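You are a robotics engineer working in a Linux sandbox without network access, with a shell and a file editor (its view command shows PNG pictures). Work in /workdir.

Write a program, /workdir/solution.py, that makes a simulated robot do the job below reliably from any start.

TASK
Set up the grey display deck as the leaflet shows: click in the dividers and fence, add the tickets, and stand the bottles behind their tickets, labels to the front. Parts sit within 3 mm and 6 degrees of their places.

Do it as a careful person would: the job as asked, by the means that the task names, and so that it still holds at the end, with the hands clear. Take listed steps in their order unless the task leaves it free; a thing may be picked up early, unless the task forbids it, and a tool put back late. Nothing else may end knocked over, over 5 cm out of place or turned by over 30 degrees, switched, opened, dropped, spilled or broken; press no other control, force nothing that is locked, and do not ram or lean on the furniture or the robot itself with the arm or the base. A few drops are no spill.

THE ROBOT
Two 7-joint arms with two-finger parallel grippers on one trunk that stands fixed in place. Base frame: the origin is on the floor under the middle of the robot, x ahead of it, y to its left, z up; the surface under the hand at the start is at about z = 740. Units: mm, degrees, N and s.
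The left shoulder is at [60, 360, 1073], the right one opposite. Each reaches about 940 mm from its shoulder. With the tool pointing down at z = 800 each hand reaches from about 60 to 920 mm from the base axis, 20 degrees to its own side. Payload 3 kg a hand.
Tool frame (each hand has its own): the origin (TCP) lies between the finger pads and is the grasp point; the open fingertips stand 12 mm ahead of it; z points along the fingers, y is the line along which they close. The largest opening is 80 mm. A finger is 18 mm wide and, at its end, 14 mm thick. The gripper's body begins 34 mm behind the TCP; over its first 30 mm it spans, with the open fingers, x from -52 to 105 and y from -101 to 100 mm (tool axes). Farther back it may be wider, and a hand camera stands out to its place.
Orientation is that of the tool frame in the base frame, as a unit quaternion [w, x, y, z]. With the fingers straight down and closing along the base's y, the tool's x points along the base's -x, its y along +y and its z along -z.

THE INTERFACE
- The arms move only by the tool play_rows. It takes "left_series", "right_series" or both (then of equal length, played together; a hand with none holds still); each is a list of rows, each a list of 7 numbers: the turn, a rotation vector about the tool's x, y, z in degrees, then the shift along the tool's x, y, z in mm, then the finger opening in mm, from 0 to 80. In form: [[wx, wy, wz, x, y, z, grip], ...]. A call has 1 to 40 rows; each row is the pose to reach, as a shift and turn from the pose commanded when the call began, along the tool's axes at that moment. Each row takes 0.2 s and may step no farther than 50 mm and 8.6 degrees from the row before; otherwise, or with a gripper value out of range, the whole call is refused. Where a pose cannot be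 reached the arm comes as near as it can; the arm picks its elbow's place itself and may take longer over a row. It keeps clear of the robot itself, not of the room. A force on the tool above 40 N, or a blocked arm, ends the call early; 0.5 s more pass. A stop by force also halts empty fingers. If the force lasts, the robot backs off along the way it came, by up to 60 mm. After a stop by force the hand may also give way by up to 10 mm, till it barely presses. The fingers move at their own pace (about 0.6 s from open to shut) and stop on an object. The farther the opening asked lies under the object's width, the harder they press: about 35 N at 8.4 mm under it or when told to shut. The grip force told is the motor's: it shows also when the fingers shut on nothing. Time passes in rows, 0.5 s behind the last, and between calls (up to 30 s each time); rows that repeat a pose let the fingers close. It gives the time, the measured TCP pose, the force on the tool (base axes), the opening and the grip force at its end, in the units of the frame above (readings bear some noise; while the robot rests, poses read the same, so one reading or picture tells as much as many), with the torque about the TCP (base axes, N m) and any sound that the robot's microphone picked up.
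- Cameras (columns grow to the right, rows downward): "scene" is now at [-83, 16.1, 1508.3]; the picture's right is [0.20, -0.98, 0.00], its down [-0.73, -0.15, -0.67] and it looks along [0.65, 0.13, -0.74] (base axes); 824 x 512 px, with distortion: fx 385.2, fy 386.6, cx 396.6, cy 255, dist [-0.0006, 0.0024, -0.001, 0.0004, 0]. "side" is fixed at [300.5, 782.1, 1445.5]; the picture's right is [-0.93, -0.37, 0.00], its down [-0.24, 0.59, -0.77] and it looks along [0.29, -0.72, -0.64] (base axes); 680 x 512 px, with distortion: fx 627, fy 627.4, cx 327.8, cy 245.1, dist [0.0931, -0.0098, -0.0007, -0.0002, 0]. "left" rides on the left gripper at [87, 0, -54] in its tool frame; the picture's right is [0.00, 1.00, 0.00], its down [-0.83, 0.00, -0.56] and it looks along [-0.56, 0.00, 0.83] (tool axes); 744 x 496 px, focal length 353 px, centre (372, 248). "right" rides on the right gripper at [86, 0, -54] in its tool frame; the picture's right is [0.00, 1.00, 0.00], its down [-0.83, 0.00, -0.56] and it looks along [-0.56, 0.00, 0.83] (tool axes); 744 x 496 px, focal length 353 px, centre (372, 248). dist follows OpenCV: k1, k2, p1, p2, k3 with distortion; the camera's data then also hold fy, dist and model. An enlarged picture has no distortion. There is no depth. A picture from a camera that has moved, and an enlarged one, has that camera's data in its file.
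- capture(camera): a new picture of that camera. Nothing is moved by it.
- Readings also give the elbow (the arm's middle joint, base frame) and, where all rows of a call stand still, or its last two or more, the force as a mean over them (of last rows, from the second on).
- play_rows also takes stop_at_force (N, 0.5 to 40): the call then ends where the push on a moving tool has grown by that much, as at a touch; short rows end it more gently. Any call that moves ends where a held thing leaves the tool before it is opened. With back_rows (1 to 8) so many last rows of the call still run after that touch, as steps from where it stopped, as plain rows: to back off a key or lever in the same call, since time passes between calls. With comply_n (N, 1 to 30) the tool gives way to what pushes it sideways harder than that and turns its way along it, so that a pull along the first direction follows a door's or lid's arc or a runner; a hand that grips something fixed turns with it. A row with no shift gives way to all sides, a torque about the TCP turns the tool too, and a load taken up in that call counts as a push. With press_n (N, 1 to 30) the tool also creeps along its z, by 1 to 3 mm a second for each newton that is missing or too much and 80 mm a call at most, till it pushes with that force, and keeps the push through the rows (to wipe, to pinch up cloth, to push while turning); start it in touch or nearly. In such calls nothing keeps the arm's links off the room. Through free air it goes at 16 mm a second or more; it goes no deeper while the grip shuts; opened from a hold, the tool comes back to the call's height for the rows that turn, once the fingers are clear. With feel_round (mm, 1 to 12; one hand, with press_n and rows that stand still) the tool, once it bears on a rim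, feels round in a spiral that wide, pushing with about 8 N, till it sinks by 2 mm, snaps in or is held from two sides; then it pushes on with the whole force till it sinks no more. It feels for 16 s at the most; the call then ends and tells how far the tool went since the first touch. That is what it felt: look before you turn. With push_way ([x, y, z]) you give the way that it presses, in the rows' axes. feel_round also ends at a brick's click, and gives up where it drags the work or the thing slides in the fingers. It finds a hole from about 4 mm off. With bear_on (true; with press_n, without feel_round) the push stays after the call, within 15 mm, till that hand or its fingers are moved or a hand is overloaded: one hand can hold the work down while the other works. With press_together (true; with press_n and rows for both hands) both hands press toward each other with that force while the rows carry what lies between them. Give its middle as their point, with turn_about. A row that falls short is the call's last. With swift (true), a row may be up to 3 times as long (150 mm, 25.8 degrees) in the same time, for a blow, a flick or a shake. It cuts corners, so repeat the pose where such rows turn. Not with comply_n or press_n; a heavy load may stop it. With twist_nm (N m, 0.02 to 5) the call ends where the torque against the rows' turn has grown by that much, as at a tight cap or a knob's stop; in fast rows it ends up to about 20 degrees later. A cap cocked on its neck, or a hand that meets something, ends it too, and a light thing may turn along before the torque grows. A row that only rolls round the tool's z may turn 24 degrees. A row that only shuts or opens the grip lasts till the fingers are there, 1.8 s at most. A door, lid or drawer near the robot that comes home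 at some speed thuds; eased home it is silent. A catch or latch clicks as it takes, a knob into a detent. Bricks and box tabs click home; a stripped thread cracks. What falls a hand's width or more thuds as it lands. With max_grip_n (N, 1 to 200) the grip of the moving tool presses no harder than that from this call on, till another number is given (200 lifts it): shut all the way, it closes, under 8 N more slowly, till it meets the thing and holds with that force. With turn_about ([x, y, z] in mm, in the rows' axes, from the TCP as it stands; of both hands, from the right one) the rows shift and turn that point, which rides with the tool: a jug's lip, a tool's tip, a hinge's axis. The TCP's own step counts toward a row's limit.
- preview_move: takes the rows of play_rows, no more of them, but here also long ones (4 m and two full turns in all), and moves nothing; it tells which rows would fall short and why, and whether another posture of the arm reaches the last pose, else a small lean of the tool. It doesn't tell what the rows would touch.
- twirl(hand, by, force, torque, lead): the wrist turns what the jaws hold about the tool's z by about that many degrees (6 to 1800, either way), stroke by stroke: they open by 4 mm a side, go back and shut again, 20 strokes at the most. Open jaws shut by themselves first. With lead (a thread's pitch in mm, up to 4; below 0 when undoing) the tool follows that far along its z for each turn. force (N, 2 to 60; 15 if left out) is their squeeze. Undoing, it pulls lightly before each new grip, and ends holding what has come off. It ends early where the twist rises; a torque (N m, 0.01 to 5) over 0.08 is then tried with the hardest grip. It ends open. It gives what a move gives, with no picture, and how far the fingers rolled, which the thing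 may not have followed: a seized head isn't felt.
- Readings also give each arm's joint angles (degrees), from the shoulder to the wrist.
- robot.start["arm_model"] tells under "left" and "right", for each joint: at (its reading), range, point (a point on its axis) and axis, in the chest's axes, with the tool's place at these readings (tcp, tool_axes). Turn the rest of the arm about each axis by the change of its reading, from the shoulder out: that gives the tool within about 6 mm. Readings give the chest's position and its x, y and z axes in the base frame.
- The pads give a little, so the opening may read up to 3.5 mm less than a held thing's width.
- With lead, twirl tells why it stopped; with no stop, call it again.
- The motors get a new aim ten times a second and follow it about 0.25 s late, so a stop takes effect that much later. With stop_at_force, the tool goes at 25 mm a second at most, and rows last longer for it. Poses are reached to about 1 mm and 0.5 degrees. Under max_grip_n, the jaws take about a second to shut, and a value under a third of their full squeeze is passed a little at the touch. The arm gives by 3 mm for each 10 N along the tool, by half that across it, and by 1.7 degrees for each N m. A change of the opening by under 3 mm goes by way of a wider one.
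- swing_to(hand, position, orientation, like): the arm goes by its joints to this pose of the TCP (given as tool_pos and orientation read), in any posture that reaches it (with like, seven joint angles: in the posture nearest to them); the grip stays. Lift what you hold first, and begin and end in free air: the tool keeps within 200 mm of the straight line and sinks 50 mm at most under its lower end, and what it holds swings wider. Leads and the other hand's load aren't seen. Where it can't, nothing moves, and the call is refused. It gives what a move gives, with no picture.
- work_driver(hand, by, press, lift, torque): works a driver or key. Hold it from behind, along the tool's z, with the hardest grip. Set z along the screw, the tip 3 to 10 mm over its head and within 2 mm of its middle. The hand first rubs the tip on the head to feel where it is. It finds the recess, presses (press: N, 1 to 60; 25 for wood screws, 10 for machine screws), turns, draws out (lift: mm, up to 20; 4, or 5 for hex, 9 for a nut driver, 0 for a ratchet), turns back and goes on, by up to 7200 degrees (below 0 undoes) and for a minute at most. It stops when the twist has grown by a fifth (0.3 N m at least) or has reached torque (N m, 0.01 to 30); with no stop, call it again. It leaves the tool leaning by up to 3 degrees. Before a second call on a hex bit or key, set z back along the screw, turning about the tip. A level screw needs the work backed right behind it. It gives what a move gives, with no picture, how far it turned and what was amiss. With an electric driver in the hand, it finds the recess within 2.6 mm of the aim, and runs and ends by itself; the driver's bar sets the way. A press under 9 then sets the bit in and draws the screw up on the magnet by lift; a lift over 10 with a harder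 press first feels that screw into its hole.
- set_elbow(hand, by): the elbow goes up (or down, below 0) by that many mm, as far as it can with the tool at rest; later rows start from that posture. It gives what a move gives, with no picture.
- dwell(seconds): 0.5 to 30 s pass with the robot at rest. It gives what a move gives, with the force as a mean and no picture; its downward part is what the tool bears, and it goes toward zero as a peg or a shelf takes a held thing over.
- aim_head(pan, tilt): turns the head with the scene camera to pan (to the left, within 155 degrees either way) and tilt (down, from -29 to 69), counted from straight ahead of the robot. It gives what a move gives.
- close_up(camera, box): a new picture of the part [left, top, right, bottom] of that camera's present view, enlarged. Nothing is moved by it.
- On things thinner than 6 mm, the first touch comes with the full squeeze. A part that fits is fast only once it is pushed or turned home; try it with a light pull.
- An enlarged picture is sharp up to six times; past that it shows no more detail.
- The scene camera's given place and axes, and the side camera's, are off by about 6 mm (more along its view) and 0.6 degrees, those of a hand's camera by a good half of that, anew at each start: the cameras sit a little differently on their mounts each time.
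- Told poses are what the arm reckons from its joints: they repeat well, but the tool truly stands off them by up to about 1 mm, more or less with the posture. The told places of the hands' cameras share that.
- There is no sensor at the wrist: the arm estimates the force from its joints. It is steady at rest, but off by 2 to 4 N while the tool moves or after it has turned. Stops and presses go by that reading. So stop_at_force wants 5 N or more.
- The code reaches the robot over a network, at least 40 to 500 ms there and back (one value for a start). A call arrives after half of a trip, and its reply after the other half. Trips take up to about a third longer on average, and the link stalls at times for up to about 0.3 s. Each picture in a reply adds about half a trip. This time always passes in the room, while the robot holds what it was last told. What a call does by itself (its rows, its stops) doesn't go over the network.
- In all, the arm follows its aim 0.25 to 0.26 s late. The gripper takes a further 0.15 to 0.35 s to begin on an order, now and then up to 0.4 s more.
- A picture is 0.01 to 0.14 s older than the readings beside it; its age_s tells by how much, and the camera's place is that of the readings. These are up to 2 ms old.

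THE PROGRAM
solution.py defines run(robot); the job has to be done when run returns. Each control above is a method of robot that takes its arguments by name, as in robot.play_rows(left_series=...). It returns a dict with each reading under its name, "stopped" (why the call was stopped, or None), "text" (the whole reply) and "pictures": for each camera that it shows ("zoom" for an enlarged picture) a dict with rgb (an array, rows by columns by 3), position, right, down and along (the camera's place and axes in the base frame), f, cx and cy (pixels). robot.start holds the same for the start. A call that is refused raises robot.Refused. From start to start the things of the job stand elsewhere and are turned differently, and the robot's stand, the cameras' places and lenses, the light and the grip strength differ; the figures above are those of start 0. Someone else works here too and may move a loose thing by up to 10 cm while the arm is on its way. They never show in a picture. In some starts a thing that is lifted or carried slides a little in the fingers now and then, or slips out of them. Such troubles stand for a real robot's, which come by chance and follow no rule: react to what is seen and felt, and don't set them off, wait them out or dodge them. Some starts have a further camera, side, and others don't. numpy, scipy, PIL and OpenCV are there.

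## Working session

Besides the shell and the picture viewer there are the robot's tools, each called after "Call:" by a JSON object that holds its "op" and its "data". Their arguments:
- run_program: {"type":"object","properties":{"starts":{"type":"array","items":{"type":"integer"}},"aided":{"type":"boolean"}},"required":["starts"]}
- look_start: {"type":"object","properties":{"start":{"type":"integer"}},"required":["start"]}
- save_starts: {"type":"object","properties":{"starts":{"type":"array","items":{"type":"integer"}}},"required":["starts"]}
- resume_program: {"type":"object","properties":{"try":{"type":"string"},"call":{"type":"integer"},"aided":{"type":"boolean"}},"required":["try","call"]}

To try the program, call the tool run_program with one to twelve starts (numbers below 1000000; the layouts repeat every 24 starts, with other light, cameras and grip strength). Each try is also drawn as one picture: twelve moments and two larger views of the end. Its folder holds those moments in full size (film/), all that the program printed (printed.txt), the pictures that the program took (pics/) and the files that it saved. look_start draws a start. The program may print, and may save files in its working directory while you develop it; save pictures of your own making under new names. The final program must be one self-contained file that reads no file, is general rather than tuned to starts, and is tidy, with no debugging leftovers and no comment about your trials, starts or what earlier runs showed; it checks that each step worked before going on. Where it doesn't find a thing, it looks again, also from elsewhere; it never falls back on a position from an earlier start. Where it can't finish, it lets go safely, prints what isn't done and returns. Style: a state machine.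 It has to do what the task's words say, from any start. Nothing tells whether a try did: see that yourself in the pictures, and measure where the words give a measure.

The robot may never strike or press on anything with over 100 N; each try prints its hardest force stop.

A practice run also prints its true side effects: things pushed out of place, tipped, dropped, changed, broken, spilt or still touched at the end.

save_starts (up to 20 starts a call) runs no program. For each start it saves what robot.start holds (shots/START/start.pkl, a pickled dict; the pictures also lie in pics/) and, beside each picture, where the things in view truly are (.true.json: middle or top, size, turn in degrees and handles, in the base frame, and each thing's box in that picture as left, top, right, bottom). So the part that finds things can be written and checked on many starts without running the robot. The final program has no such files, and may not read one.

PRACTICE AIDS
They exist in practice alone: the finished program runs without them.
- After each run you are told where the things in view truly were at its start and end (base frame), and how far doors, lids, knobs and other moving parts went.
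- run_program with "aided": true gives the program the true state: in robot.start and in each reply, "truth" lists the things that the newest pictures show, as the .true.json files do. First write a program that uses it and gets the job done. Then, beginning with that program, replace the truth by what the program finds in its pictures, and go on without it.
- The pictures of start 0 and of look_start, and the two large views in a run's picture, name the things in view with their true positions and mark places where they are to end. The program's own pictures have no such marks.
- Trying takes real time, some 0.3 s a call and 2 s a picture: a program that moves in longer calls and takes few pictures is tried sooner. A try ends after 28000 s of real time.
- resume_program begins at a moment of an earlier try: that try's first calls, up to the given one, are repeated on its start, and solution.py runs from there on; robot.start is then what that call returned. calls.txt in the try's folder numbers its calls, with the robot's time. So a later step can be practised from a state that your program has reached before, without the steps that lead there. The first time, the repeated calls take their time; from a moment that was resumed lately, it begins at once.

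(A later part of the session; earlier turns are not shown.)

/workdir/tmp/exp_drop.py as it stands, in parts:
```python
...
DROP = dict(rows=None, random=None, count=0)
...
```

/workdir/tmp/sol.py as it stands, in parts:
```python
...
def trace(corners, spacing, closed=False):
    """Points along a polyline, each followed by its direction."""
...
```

View /workdir/runs/019_start6/film.png

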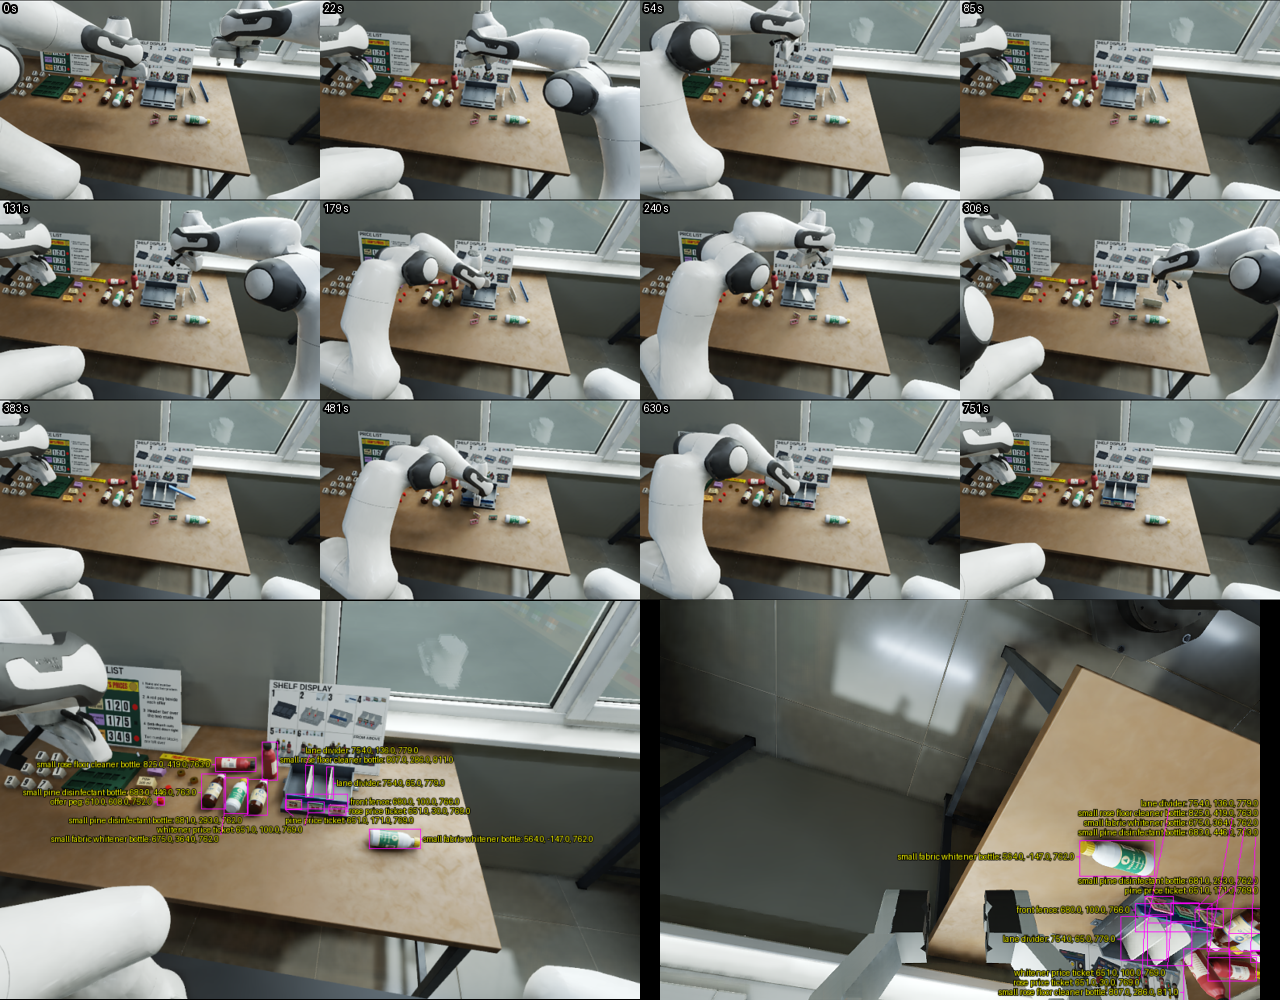

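```bash
cd /workdir
cat tmp/t_plan2.py
```

```text
from ds import *
import time,sys
from multiprocessing import Pool
cv2.setNumThreads(1)
kinds={k.name:k for k in [DIVIDER_KIND,FENCE_KIND,*TICKET_KINDS.values(),*BOTTLE_KINDS.values()]}
class R: pass
DECKS={}
def setup(start):
    s=pickle.load(open(f'/workdir/shots/{start%24}/start.pkl','rb')); r=R(); r.start=s
    link=Link(r); world=World(740.); arms=[Arm(link,world,'left'),Arm(link,world,'right')]
    d=find_deck(View(s['pictures']['scene'],Mount()),740)
    world.deck=Pose((round((d.p[0]-588)/50)*50+588,round(d.p[1]/50)*50,758)); world.leaflet=world.deck@Pose((215,0,-18))
    for n,sh,p in truth(start):
        if sh is BOTTLE and p.lean>45: p=p@Pose(R=turn(Z*(-18 if 'rose' in n else 27)))
        world.loose.append(Thing(kinds[n],p))
    class M:
        def bare_around(self,P):
            q=world.deck.local(P); return np.maximum(np.minimum(q[...,0]+280,420-np.abs(q[...,1])),0)
    world.map=M(); return world,arms
def steps():
    L=DECK.LANE; S=[(DIVIDER_KIND,Pose.level(116.5,k*L/2,-8,180)) for k in (1,-1)]+[(FENCE_KIND,Pose.level(42,0,-8,90))]
    P=('pine','whitener','rose')
    S+=[(TICKET_KINDS[p],Pose.level(13,(1-i)*L,-8,-90)) for i,p in enumerate(P)]
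    for x in (141,84): S+=[(BOTTLE_KINDS[p],Pose.level(x,(1-i)*L,0,180)) for i,p in list(enumerate(P))[::-1]]
    return S
def one(start):
    world,arms=setup(start); out=[]; t0=time.time()
    for kind,goal in steps():
        goal=world.deck@goal; txt=kind.name[0]+':'; things=[t for t in world.loose if t.kind is kind]
        for _ in range(4):
            ms=[m for t in things for g in ([goal,goal@HALF_TURN] if kind is FENCE_KIND else [goal]) for m in [Planner(world,arms,t).next_move(g)] if m]
            if not ms: txt+='NONE'; m=Move(0,things[0],0,0,goal); break
            m=min(ms,key=lambda m:m.cost); things=[m.thing]; m.thing.pose=m.target
            tool=m.target@m.grasp.pose
            txt+='%s%.0f'%(m.arm.side[0].upper(),m.cost)+('(t%d)'%(180-tool.lean) if tool.lean<179 else '')+('(x%d)'%m.grasp.pose.p[0] if m.thing.shape is not BOTTLE and m.grasp.pose.p[0] else '')
            if np.linalg.norm(m.target.p-goal.p)<1: break
        m.thing.pose=goal; world.loose.remove(m.thing); world.placed.append(m.thing); out.append(txt)
    print(start,world.deck.p[:2],'%.0fs'%(time.time()-t0),*out,flush=True)
if __name__=='__main__': Pool(2).map(one,[int(a) for a in sys.argv[1:]],1)
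```

Call:
{"op": "run_program", "data": {"starts": [11,12,13,14,15,16], "aided": true}}

```text
start 11: the program ran to its end; ended at 885 s after 441 calls; force stops 0; side effects: none; picture: runs/020_start11/film.png
truly, at the start (base frame, mm): pine price ticket middle [524.0, 136.0, 759.0], turned -95.0 degrees; small pine disinfectant bottle middle [570.0, 279.0, 762.0], turned -95.0 degrees; small pine disinfectant bottle middle [620.0, 458.0, 763.0], turned -89.0 degrees; whitener price ticket middle [539.0, 27.0, 759.0], turned -34.0 degrees; small fabric whitener bottle middle [619.0, 368.0, 762.0], turned -90.0 degrees; small fabric whitener bottle middle [461.0, -41.0, 762.0], turned -177.0 degrees; rose price ticket middle [480.0, 191.0, 759.0], turned 0.0 degrees; small rose floor cleaner bottle middle [845.0, 425.0, 763.0], turned -156.0 degrees; small rose floor cleaner bottle middle [719.0, 286.0, 811.0], turned 55.0 degrees; lane divider middle [647.0, -69.0, 769.0], turned -116.0 degrees; lane divider middle [737.0, -136.0, 769.0], turned -92.0 degrees; front fence middle [738.0, -208.0, 756.0], turned -26.0 degrees; offer peg middle [560.0, 608.0, 752.0], turned 90.0 degrees
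truly, at the end (base frame, mm): pine price ticket middle [601.0, 171.0, 769.0], turned -90.0 degrees; small pine disinfectant bottle middle [570.0, 279.0, 762.0], turned -95.0 degrees; small pine disinfectant bottle middle [620.0, 458.0, 763.0], turned -89.0 degrees; whitener price ticket middle [601.0, 100.0, 769.0], turned -90.0 degrees; small fabric whitener bottle middle [619.0, 368.0, 762.0], turned -90.0 degrees; small fabric whitener bottle middle [461.0, -41.0, 762.0], turned -177.0 degrees; rose price ticket middle [601.0, 30.0, 769.0], turned -90.0 degrees; small rose floor cleaner bottle middle [845.0, 425.0, 763.0], turned -156.0 degrees; small rose floor cleaner bottle middle [719.0, 286.0, 811.0], turned 55.0 degrees; lane divider middle [704.0, 136.0, 779.0], turned -90.0 degrees; lane divider middle [704.0, 65.0, 779.0], turned -90.0 degrees; front fence middle [630.0, 100.0, 766.0], turned 90.0 degrees; offer peg middle [560.0, 608.0, 752.0], turned 90.0 degrees; drink mix name block middle [560.0, 695.0, 756.0], turned -85.0 degrees; offer peg middle [620.0, 608.0, 752.0], turned 90.0 degrees
Not done: the back pine bottle, the back whitener bottle, the back rose bottle, the front pine bottle, the front whitener bottle, the front rose bottle

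start 12: the program ran to its end; ended at 688 s after 316 calls; force stops 0; side effects: none; picture: runs/020_start12/film.png
truly, at the start (base frame, mm): pine price ticket middle [522.0, 9.0, 759.0], turned -63.0 degrees; small pine disinfectant bottle middle [601.0, 184.0, 762.0], turned -84.0 degrees; small pine disinfectant bottle middle [620.0, 351.0, 763.0], turned -97.0 degrees; whitener price ticket middle [563.0, -114.0, 759.0], turned -150.0 degrees; small fabric whitener bottle middle [626.0, 263.0, 762.0], turned -91.0 degrees; small fabric whitener bottle middle [448.0, -127.0, 762.0], turned -164.0 degrees; rose price ticket middle [510.0, 99.0, 759.0], turned -80.0 degrees; small rose floor cleaner bottle middle [857.0, 316.0, 763.0], turned 157.0 degrees; small rose floor cleaner bottle middle [755.0, 185.0, 811.0], turned 40.0 degrees; lane divider middle [721.0, -169.0, 769.0], turned -85.0 degrees; lane divider middle [624.0, -238.0, 769.0], turned -92.0 degrees; front fence middle [769.0, -302.0, 756.0], turned 6.0 degrees
truly, at the end (base frame, mm): pine price ticket middle [522.0, 9.0, 759.0], turned -63.0 degrees; small pine disinfectant bottle middle [601.0, 184.0, 762.0], turned -84.0 degrees; small pine disinfectant bottle middle [620.0, 351.0, 763.0], turned -97.0 degrees; whitener price ticket middle [601.0, 0.0, 769.0], turned -90.0 degrees; small fabric whitener bottle middle [626.0, 263.0, 762.0], turned -91.0 degrees; small fabric whitener bottle middle [448.0, -127.0, 762.0], turned -164.0 degrees; rose price ticket middle [569.0, -6.0, 759.0], turned -85.0 degrees; small rose floor cleaner bottle middle [857.0, 316.0, 763.0], turned 157.0 degrees; small rose floor cleaner bottle middle [755.0, 185.0, 811.0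], turned 40.0 degrees; lane divider middle [705.0, -35.0, 779.0], turned -90.0 degrees; lane divider middle [705.0, 35.0, 779.0], turned -90.0 degrees; front fence middle [630.0, 0.0, 766.0], turned 90.0 degrees; offer peg middle [560.0, 508.0, 752.0], turned 90.0 degrees; drink mix name block middle [560.0, 595.0, 756.0], turned -85.0 degrees; offer peg middle [620.0, 508.0, 752.0], turned 90.0 degrees; pine name block middle [632.0, 595.0, 756.0], turned -88.0 degrees
Not done: the pine ticket, the rose ticket, the back pine bottle, the back whitener bottle, the back rose bottle, the front pine bottle, the front whitener bottle, the front rose bottle

start 13: the program ran to its end; ended at 1133 s after 497 calls; force stops 1, the hardest at 40 N; side effects: none; picture: runs/020_start13/film.png
truly, at the start (base frame, mm): pine price ticket middle [569.0, 82.0, 759.0], turned -77.0 degrees; small pine disinfectant bottle middle [681.0, 193.0, 762.0], turned -89.0 degrees; small pine disinfectant bottle middle [669.0, 380.0, 763.0], turned -87.0 degrees; whitener price ticket middle [545.0, -46.0, 759.0], turned 26.0 degrees; small fabric whitener bottle middle [670.0, 276.0, 762.0], turned -95.0 degrees; small fabric whitener bottle middle [487.0, -166.0, 762.0], turned 156.0 degrees; rose price ticket middle [535.0, 13.0, 759.0], turned 75.0 degrees; small rose floor cleaner bottle middle [820.0, 309.0, 763.0], turned 174.0 degrees; small rose floor cleaner bottle middle [805.0, 185.0, 811.0], turned 40.0 degrees; lane divider middle [760.0, -157.0, 769.0], turned -92.0 degrees; lane divider middle [620.0, -193.0, 769.0], turned -119.0 degrees; front fence middle [728.0, -267.0, 756.0], turned 3.0 degrees
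truly, at the end (base frame, mm): pine price ticket middle [651.0, 71.0, 769.0], turned -90.0 degrees; small pine disinfectant bottle middle [681.0, 193.0, 762.0], turned -89.0 degrees; small pine disinfectant bottle middle [669.0, 380.0, 763.0], turned -87.0 degrees; whitener price ticket middle [651.0, 1.0, 769.0], turned -90.0 degrees; small fabric whitener bottle middle [670.0, 276.0, 762.0], turned -95.0 degrees; small fabric whitener bottle middle [487.0, -166.0, 762.0], turned 156.0 degrees; rose price ticket middle [651.0, -71.0, 769.0], turned -90.0 degrees; small rose floor cleaner bottle middle [820.0, 309.0, 763.0], turned 174.0 degrees; small rose floor cleaner bottle middle [805.0, 185.0, 811.0], turned 40.0 degrees; lane divider middle [755.0, -35.0, 779.0], turned -90.0 degrees; lane divider middle [754.0, 36.0, 779.0], turned -90.0 degrees; front fence middle [680.0, 0.0, 766.0], turned 90.0 degrees; offer peg middle [610.0, 508.0, 752.0], turned 90.0 degrees; drink mix name block middle [610.0, 595.0, 756.0], turned -85.0 degrees
Not done: the back pine bottle, the back whitener bottle, the back rose bottle, the front pine bottle, the front whitener bottle, the front rose bottle

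start 14: the program ran to its end; ended at 1136 s after 500 calls; force stops 0; side effects: none; picture: runs/020_start14/film.png
truly, at the start (base frame, mm): pine price ticket middle [591.0, 60.0, 759.0], turned 35.0 degrees; small pine disinfectant bottle middle [726.0, 231.0, 762.0], turned -88.0 degrees; small pine disinfectant bottle middle [739.0, 422.0, 763.0], turned -84.0 degrees; whitener price ticket middle [630.0, 111.0, 759.0], turned -164.0 degrees; small fabric whitener bottle middle [639.0, 331.0, 762.0], turned -92.0 degrees; small fabric whitener bottle middle [611.0, -175.0, 762.0], turned -171.0 degrees; rose price ticket middle [636.0, 152.0, 759.0], turned -172.0 degrees; small rose floor cleaner bottle middle [885.0, 386.0, 763.0], turned 172.0 degrees; small rose floor cleaner bottle middle [851.0, 249.0, 811.0], turned 41.0 degrees; lane divider middle [805.0, -114.0, 769.0], turned -85.0 degrees; lane divider middle [805.0, -183.0, 769.0], turned -106.0 degrees; front fence middle [853.0, -264.0, 756.0], turned -22.0 degrees
truly, at the end (base frame, mm): pine price ticket middle [591.0, 60.0, 759.0], turned 35.0 degrees; small pine disinfectant bottle middle [726.0, 231.0, 762.0], turned -88.0 degrees; small pine disinfectant bottle middle [739.0, 422.0, 763.0], turned -84.0 degrees; whitener price ticket middle [579.0, -84.0, 759.0], turned -20.0 degrees; small fabric whitener bottle middle [639.0, 331.0, 762.0], turned -92.0 degrees; small fabric whitener bottle middle [611.0, -175.0, 762.0], turned -171.0 degrees; rose price ticket middle [636.0, 152.0, 759.0], turned -172.0 degrees; small rose floor cleaner bottle middle [885.0, 386.0, 763.0], turned 172.0 degrees; small rose floor cleaner bottle middle [851.0, 249.0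, 811.0], turned 41.0 degrees; lane divider middle [804.0, 15.0, 779.0], turned -90.0 degrees; lane divider middle [804.0, 86.0, 779.0], turned -90.0 degrees; front fence middle [730.0, 50.0, 766.0], turned 90.0 degrees
Not done: the pine ticket, the whitener ticket, the rose ticket, the back pine bottle, the back whitener bottle, the back rose bottle, the front pine bottle, the front whitener bottle, the front rose bottle

start 15: the program ran to its end; ended at 697 s after 329 calls; force stops 0; side effects: none; picture: runs/020_start15/film.png
truly, at the start (base frame, mm): pine price ticket middle [554.0, 48.0, 759.0], turned -71.0 degrees; small pine disinfectant bottle middle [614.0, 240.0, 762.0], turned -94.0 degrees; small pine disinfectant bottle middle [548.0, 412.0, 763.0], turned -107.0 degrees; whitener price ticket middle [559.0, -102.0, 759.0], turned -101.0 degrees; small fabric whitener bottle middle [626.0, 314.0, 762.0], turned -91.0 degrees; small fabric whitener bottle middle [461.0, -56.0, 762.0], turned 149.0 degrees; rose price ticket middle [516.0, 90.0, 759.0], turned -89.0 degrees; small rose floor cleaner bottle middle [805.0, 369.0, 763.0], turned -174.0 degrees; small rose floor cleaner bottle middle [755.0, 235.0, 811.0], turned 40.0 degrees; lane divider middle [691.0, -123.0, 769.0], turned -111.0 degrees; lane divider middle [722.0, -188.0, 769.0], turned -95.0 degrees; front fence middle [763.0, -253.0, 756.0], turned -19.0 degrees
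truly, at the end (base frame, mm): pine price ticket middle [601.0, 121.0, 769.0], turned -90.0 degrees; small pine disinfectant bottle middle [614.0, 240.0, 762.0], turned -94.0 degrees; small pine disinfectant bottle middle [548.0, 412.0, 763.0], turned -107.0 degrees; whitener price ticket middle [601.0, 46.0, 773.0], turned -89.0 degrees; small fabric whitener bottle middle [626.0, 314.0, 762.0], turned -91.0 degrees; small fabric whitener bottle middle [461.0, -56.0, 762.0], turned 149.0 degrees; rose price ticket middle [601.0, -20.0, 769.0], turned -90.0 degrees; small rose floor cleaner bottle middle [805.0, 369.0, 763.0], turned -174.0 degrees; small rose floor cleaner bottle middle [755.0, 235.0, 811.0], turned 40.0 degrees; lane divider middle [704.0, 15.0, 779.0], turned -90.0 degrees; lane divider middle [704.0, 86.0, 779.0], turned -90.0 degrees; front fence middle [630.0, 50.0, 766.0], turned 90.0 degrees; offer peg middle [560.0, 558.0, 752.0], turned 90.0 degrees; drink mix name block middle [560.0, 645.0, 756.0], turned -85.0 degrees; offer peg middle [620.0, 558.0, 752.0], turned 90.0 degrees
Not done: the back pine bottle, the back whitener bottle, the back rose bottle, the front pine bottle, the front whitener bottle, the front rose bottle

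start 16: the program ran to its end; ended at 921 s after 437 calls; force stops 0; side effects: none; picture: runs/020_start16/film.png
truly, at the start (base frame, mm): pine price ticket middle [519.0, 59.0, 759.0], turned 6.0 degrees; small pine disinfectant bottle middle [602.0, 233.0, 762.0], turned -97.0 degrees; small pine disinfectant bottle middle [602.0, 417.0, 763.0], turned -91.0 degrees; whitener price ticket middle [557.0, 5.0, 759.0], turned -106.0 degrees; small fabric whitener bottle middle [626.0, 327.0, 762.0], turned -93.0 degrees; small fabric whitener bottle middle [453.0, -67.0, 762.0], turned 157.0 degrees; rose price ticket middle [525.0, 148.0, 759.0], turned -106.0 degrees; small rose floor cleaner bottle middle [865.0, 360.0, 763.0], turned -164.0 degrees; small rose floor cleaner bottle middle [751.0, 244.0, 811.0], turned 55.0 degrees; lane divider middle [605.0, -109.0, 769.0], turned -113.0 degrees; lane divider middle [717.0, -202.0, 769.0], turned -85.0 degrees; front fence middle [654.0, -252.0, 756.0], turned 7.0 degrees; thumb nut middle [680.0, 493.0, 747.0], turned 90.0 degrees; offer peg middle [620.0, 558.0, 752.0], turned 90.0 degrees; offer peg middle [560.0, 558.0, 752.0], turned 90.0 degrees; thumb nut middle [710.0, 555.0, 747.0], turned 90.0 degrees
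truly, at the end (base frame, mm): pine price ticket middle [519.0, 59.0, 759.0], turned 6.0 degrees; small pine disinfectant bottle middle [602.0, 233.0, 762.0], turned -97.0 degrees; small pine disinfectant bottle middle [602.0, 417.0, 763.0], turned -91.0 degrees; whitener price ticket middle [601.0, 51.0, 769.0], turned -90.0 degrees; small fabric whitener bottle middle [626.0, 327.0, 762.0], turned -93.0 degrees; small fabric whitener bottle middle [453.0, -67.0, 762.0], turned 157.0 degrees; rose price ticket middle [525.0, 148.0, 759.0], turned -106.0 degrees; small rose floor cleaner bottle middle [865.0, 360.0, 763.0], turned -164.0 degrees; small rose floor cleaner bottle middle [751.0, 244.0, 811.0], turned 55.0 degrees; lane divider middle [704.0, 86.0, 779.0], turned -90.0 degrees; lane divider middle [704.0, 15.0, 779.0], turned -90.0 degrees; front fence middle [630.0, 50.0, 766.0], turned 90.0 degrees; offer peg middle [560.0, 558.0, 752.0], turned 90.0 degrees; drink mix name block middle [560.0, 645.0, 756.0], turned -85.0 degrees; offer peg middle [620.0, 558.0, 752.0], turned 90.0 degrees
Not done: the pine ticket, the whitener ticket, the rose ticket, the back pine bottle, the back whitener bottle, the back rose bottle, the front pine bottle, the front whitener bottle, the front rose bottle
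```

```bash
cd /workdir && cat > tmp/sum.sh <<'EOF'
#!/bin/bash
# sum.sh RUNPREFIX : troubles per run
for r in $(ls -d /workdir/runs/$1_* | sort -V); do echo "=== $(basename $r): moves $(grep -c '==' $r/log.txt) $(tail -1 $r/log.txt | cut -d' ' -f2-)"; awk '/==/{last=$0; sub(/ cost.*/,"",last); sub(/.*== /,"",last)} /DROP/{print "   " $0; drop=1} /dragged/{print "   " $0} /^[0-9]+ [0-9]+s [a-z_]+: /{if(!(drop&&/left the tool/))print "   " substr($0,1,130) "  <" last ">"; drop=0}' $r/log.txt; grep -h "leant\|Traceback" $r/trace.txt $r/printed.txt | cut -c1-200; done
EOF
tmp/sum.sh 020
```

```text
=== 020_start11: moves 16 884s END real 830 s cpu 166 s
   63 157s DROP divider [98.8 36.3 71.3]
   87 208s carry: the left arm was stopped: stopped in row 13 (left hand): the held thing left the tool; the commanded pose is now th  <the left divider left>
   166 368s DROP divider [ 132.3 -183.7   72.4]
   211 456s DROP fence [ 147.5 -287.4   92.1]
   257 539s DROP whitener ticket [13.3 -0.4 25. ]
   322 660s DROP rose ticket [-41.2  13.8  52.9]
   404 817s DROP pine ticket [-13.2  58.9  49.7]
=== 020_start12: moves 9 688s END real 668 s cpu 154 s
   72 172s DROP divider [114.4 -36.1  11.7]
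   101 219s DROP divider [59.1 34.3 72.1]
   125 275s carry: the left arm was stopped: stopped in row 10 (left hand): the held thing left the tool; the commanded pose is now t  <the left divider left>
   169 369s DROP fence [ 94.  -73.9 112.4]
   245 507s DROP rose ticket [ 12.8 -70.7  70.7]
   257 530s choose: there is no way to take the rose ticket  <the rose ticket right>
   267 558s choose: there is no way to take the rose ticket  <the rose ticket right>
   277 583s choose: there is no way to take the rose ticket  <the rose ticket right>
   287 609s choose: there is no way to take the rose ticket  <the rose ticket right>
   296 636s choose: there is no way to take the rose ticket  <the rose ticket right>
   306 662s choose: there is no way to take the rose ticket  <the rose ticket right>
   316 688s choose: there is no way to take the rose ticket  <the rose ticket right>
=== 020_start13: moves 19 1132s END real 1013 s cpu 239 s
   50 136s take: the divider slipped out of the fingers  <the right divider right>
   72 189s DROP divider [ 80.  -42.   65.6]
   122 294s DROP divider [108.1  35.2  62.2]
   200 470s DROP fence [40.5  0.1 25.7]
   218 528s approach: the fingertips did not come to rest on the fence  <the fence left>
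   235 578s approach: the fingertips did not come to rest on the fence  <the fence left>
   253 630s  dragged [-11.3  -1.6  -0. ] None [ 1.2 -0.9  8. ]
   347 826s DROP whitener ticket [-92.6 -46.6  31.7]
   428 994s DROP rose ticket [-82.5  -5.2  52. ]
=== 020_start14: moves 19 1136s END real 1039 s cpu 284 s
   52 129s carry: the right arm was stopped: stopped in row 10 (right hand): the held thing left the tool; the commanded pose is now   <the right divider right>
   71 171s take: the divider slipped out of the fingers  <the right divider right>
   97 223s carry: the right arm was stopped: stopped in row 12 (right hand): the held thing left the tool; the commanded pose is now   <the right divider right>
   147 339s DROP divider [ 16.7 -48.   51.9]
   194 432s DROP divider [57.4 35.9 65.4]
   246 531s DROP fence [ 64.9 -43.2  92.4]
   268 592s approach: the fingertips did not come to rest on the fence  <the fence right>
   284 641s approach: the fingertips did not come to rest on the fence  <the fence right>
   302 688s approach: the fingertips did not come to rest on the fence  <the fence right>
   321 737s  dragged [-4.4  4.1 -0. ] None [ 2.6 -2.2  6.6]
   391 881s DROP whitener ticket [13.5 -0.2 31.5]
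   410 923s approach: the fingertips did not come to rest on the whitener ticket  <the whitener ticket left>
   428 963s  dragged [ 0.6  5.7 -0. ] None [-0.4 -3.7  5. ]
   462 1036s carry: the right arm was stopped: stopped in row 1 (right hand): the held thing left the tool; the commanded pose is now  <the whitener ticket left>
   472 1061s choose: there is no way to take the whitener ticket  <the whitener ticket left>
   481 1087s choose: there is no way to take the whitener ticket  <the whitener ticket left>
   491 1112s choose: there is no way to take the whitener ticket  <the whitener ticket left>
   500 1136s choose: there is no way to take the whitener ticket  <the whitener ticket left>
=== 020_start15: moves 12 696s END real 649 s cpu 137 s
   53 140s DROP divider [ 102.6 -172.7   52.5]
   97 227s DROP divider [ 133.4 -239.1   71.9]
   144 320s DROP fence [ 135.7 -165.1   91.7]
   217 477s DROP whitener ticket [ -16.7 -121.    30.8]
   290 613s DROP rose ticket [-49.1  12.9  51.5]
=== 020_start16: moves 16 920s END real 891 s cpu 255 s
   53 129s DROP divider [57.3 35.1 64.7]
   71 174s approach: the fingertips did not come to rest on the divider  <the left divider left>
   89 217s approach: the fingertips did not come to rest on the divider  <the left divider left>
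   106 260s approach: the fingertips did not come to rest on the divider  <the left divider left>
   124 302s approach: the fingertips did not come to rest on the divider  <the left divider left>
   198 438s DROP divider [ 56.7 -35.7  64.6]
   217 486s approach: the fingertips did not come to rest on the divider  <the right divider right>
   292 623s DROP fence [  78.1 -223.2   72.7]
   347 706s DROP whitener ticket [12.4  0.7  4. ]
   365 729s push_home: the whitener ticket is not down in its slot  <the whitener ticket right>
   379 770s approach: the whitener ticket is not where it was  <the whitener ticket right>
   392 798s choose: there is no way to take the whitener ticket  <the whitener ticket right>
   402 824s choose: there is no way to take the whitener ticket  <the whitener ticket right>
   413 865s approach: the whitener ticket is not where it was  <the whitener ticket right>
   427 894s choose: there is no way to take the whitener ticket  <the whitener ticket right>
   437 920s choose: there is no way to take the whitener ticket  <the whitener ticket right>
```

```bash
cd /workdir && lg(){ awk -v a=$2 -v b=$3 '$1>=a && $1<=b' runs/$1/log.txt | grep -v "still" | cut -c1-170; }; echo 15; lg 020_start15 210 283; echo 12; lg 020_start12 236 268
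```

```text
15
211 466s  sight 0.85 [-1.   0.9 -0.1  0.   0.  -0.1] TRUE d[-0.6  0.  -0.1] yaw 0 tilt 0/0.0
213 468s  sight 0.96 [-0.4 -0.3 -0.1  0.   0.   0.2] TRUE d[-0.4 -0.4 -0.1] yaw 0 tilt 0/0.0
215 472s  gap 3.8 [ 0.3  0.7 -0.7]
217 477s DROP whitener ticket [ -16.7 -121.    30.8]
218 478s carry: the left arm was stopped: the held thing left the tool
231 507s   hunt whitener ticket 0.66 0.69 [ 557.7 -103.   758.6] TRUE d[1.3 1.  0.4] yaw 0 tilt 0/3.8
231 507s == the whitener ticket left cost 1.7 grasp [ 0.  0. 30.] 4.0 skew 0.0 tilt 0 to [601.4  49.1 749.7] -90 
234 518s  sight 0.83 [-0.6  1.7  0.   0.  -0.  -0.1] TRUE d[-0.5  0.7  0.3] yaw 0 tilt 0/0.0
236 520s  sight 0.97 [-0.   0.1 -0.1  0.  -0.  -0. ] TRUE d[-0.6  0.7  0.4] yaw 0 tilt 0/0.0
238 524s  gap 3.8 [-0.1  0.4 -1.1]
241 529s   deck 0.96 [ 0.4  0.2  0.4 -0.  -0.   0.1]
242 529s   kept 0.88 [-0.   0.3 -0.4 -0.   0.   0. ] TRUE d[-0.1  1.5  1.3] yaw -0 tilt 0/0.1
242 529s   slid 0.88 [-5.3  0.3  0.3 -0.1  8.4 -0.2] TRUE d[-0.1 -1.   0.8] yaw 0 tilt 0/8.6
244 531s   deck 0.95 [ 0.1  0.3  0.7 -0.  -0.   0.1]
245 531s   kept 0.77 [-0.  -0.1  0.1  0.   0.   0. ] TRUE d[-0.6  1.8  1.3] yaw -0 tilt 0/0.1
245 531s   slid 0.85 [-7.7 -0.1  1.1  0.1  8.6 -0.2] TRUE d[-0.6 -3.   0.5] yaw 0 tilt 0/8.7
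248 536s   aim [ 0.5 -0.6 10.7 -0.  -0.1 -0.1]
249 538s   lowered True 4.2 [-0.3  2.2  3.1] False
250 541s   pressed 2.9 [-5.7  4.1 22.1] False
254 550s   pushed 2.5 [-1.8  5.1 14.2] False
255 552s   pushed 2.1 [-3.   5.  30.4] False
257 554s   deck 0.93 [ 0.4  0.1  0.2 -0.1 -0.1  0.1]
258 554s   inspect 0.63 [0. 0. 0. 0. 0. 0.] TRUE d[-0.4 -3.1  4.3] yaw 1 tilt 11/0.0
258 554s == the pine ticket right cost 3.5 grasp [ 0.  0. 35.] 4.0 skew 0.0 tilt 0 to [601.4 119.9 749.7] -90 
261 566s  sight 0.95 [-0.6  0.3 -0.1  0.   0.   0. ] TRUE d[ 0.2  0.9 -0. ] yaw -0 tilt 0/0.0
263 569s  sight 0.96 [-0. -0. -0.  0.  0.  0.] TRUE d[0.2 0.9 0. ] yaw -0 tilt 0/0.0
265 573s  gap 3.4 [ 0.5 -0.5 -0. ]
268 578s   deck 0.98 [-0.3  0.2  0.1 -0.   0.   0. ]
269 578s   kept 0.82 [ 0.7  0.8  0.  -0.  -0.  -0.2] TRUE d[-0.6  1.2  0.2] yaw 0 tilt 0/0.3
269 578s   slid 0.81 [ 0.5  0.8  0.4 -0.   0.7 -0.3] TRUE d[-0.6  1.2 -0.2] yaw 1 tilt 0/0.9
271 581s   deck 0.96 [-0.3  0.1  0.4 -0.  -0.   0.1]
272 581s   kept 0.84 [ 0.1 -0.3  0.4 -0.  -0.  -0.1] TRUE d[-0.2  1.3 -0.1] yaw 0 tilt 0/0.3
272 581s   slid 0.85 [-0.  -0.3  0.7 -0.1  0.8 -0.2] TRUE d[-0.3  1.4 -0.4] yaw 0 tilt 0/1.1
273 583s   aim [ 0.2  0.1 11.  -0.  -0.3 -0.1]
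274 585s   lowered False 0.5 [0.7 0.2 0.2] False
275 588s   pressed -0.1 [-6.1 -7.9 21.3] False
279 596s   pushed -0.8 [-2.4 -1.9 14.6] False
281 598s   deck 0.94 [-0.5  0.3  0.  -0.   0.1  0. ]
282 598s   inspect 0.89 [0. 0. 0. 0. 0. 0.] TRUE d[-0.4  1.1  0.3] yaw 0 tilt 0/0.0
282 598s == the rose ticket right cost 1.7 grasp [ 0.  0. 30.] 4.0 skew 0.0 tilt 0 to [601.3 -21.6 749.7] -90 
12
239 496s  sight 0.89 [-0.3  0.9 -0.1  0.   0.   0. ] TRUE d[-0.5  0.1  0.6] yaw 0 tilt 0/0.0
241 497s  sight 0.97 [ 0.7 -0.1 -0.   0.   0.  -0. ] TRUE d[-0.5  0.8  0.6] yaw 0 tilt 0/0.0
243 501s  gap 3.5 [ 1.   0.  -0.3]
245 507s DROP rose ticket [ 12.8 -70.7  70.7]
246 508s carry: the right arm was stopped: the held thing left the tool
257 530s   hunt rose ticket 0.50 0.85 [568.5  -5.9 758.1] TRUE d[ 0.5 -0.1  0.9] yaw 180 tilt 0/0.5
257 530s choose: there is no way to take the rose ticket
267 558s   hunt rose ticket 0.50 0.84 [568.7  -6.3 758.4] TRUE d[0.3 0.3 0.6] yaw 180 tilt 0/0.7
267 558s choose: there is no way to take the rose ticket
```

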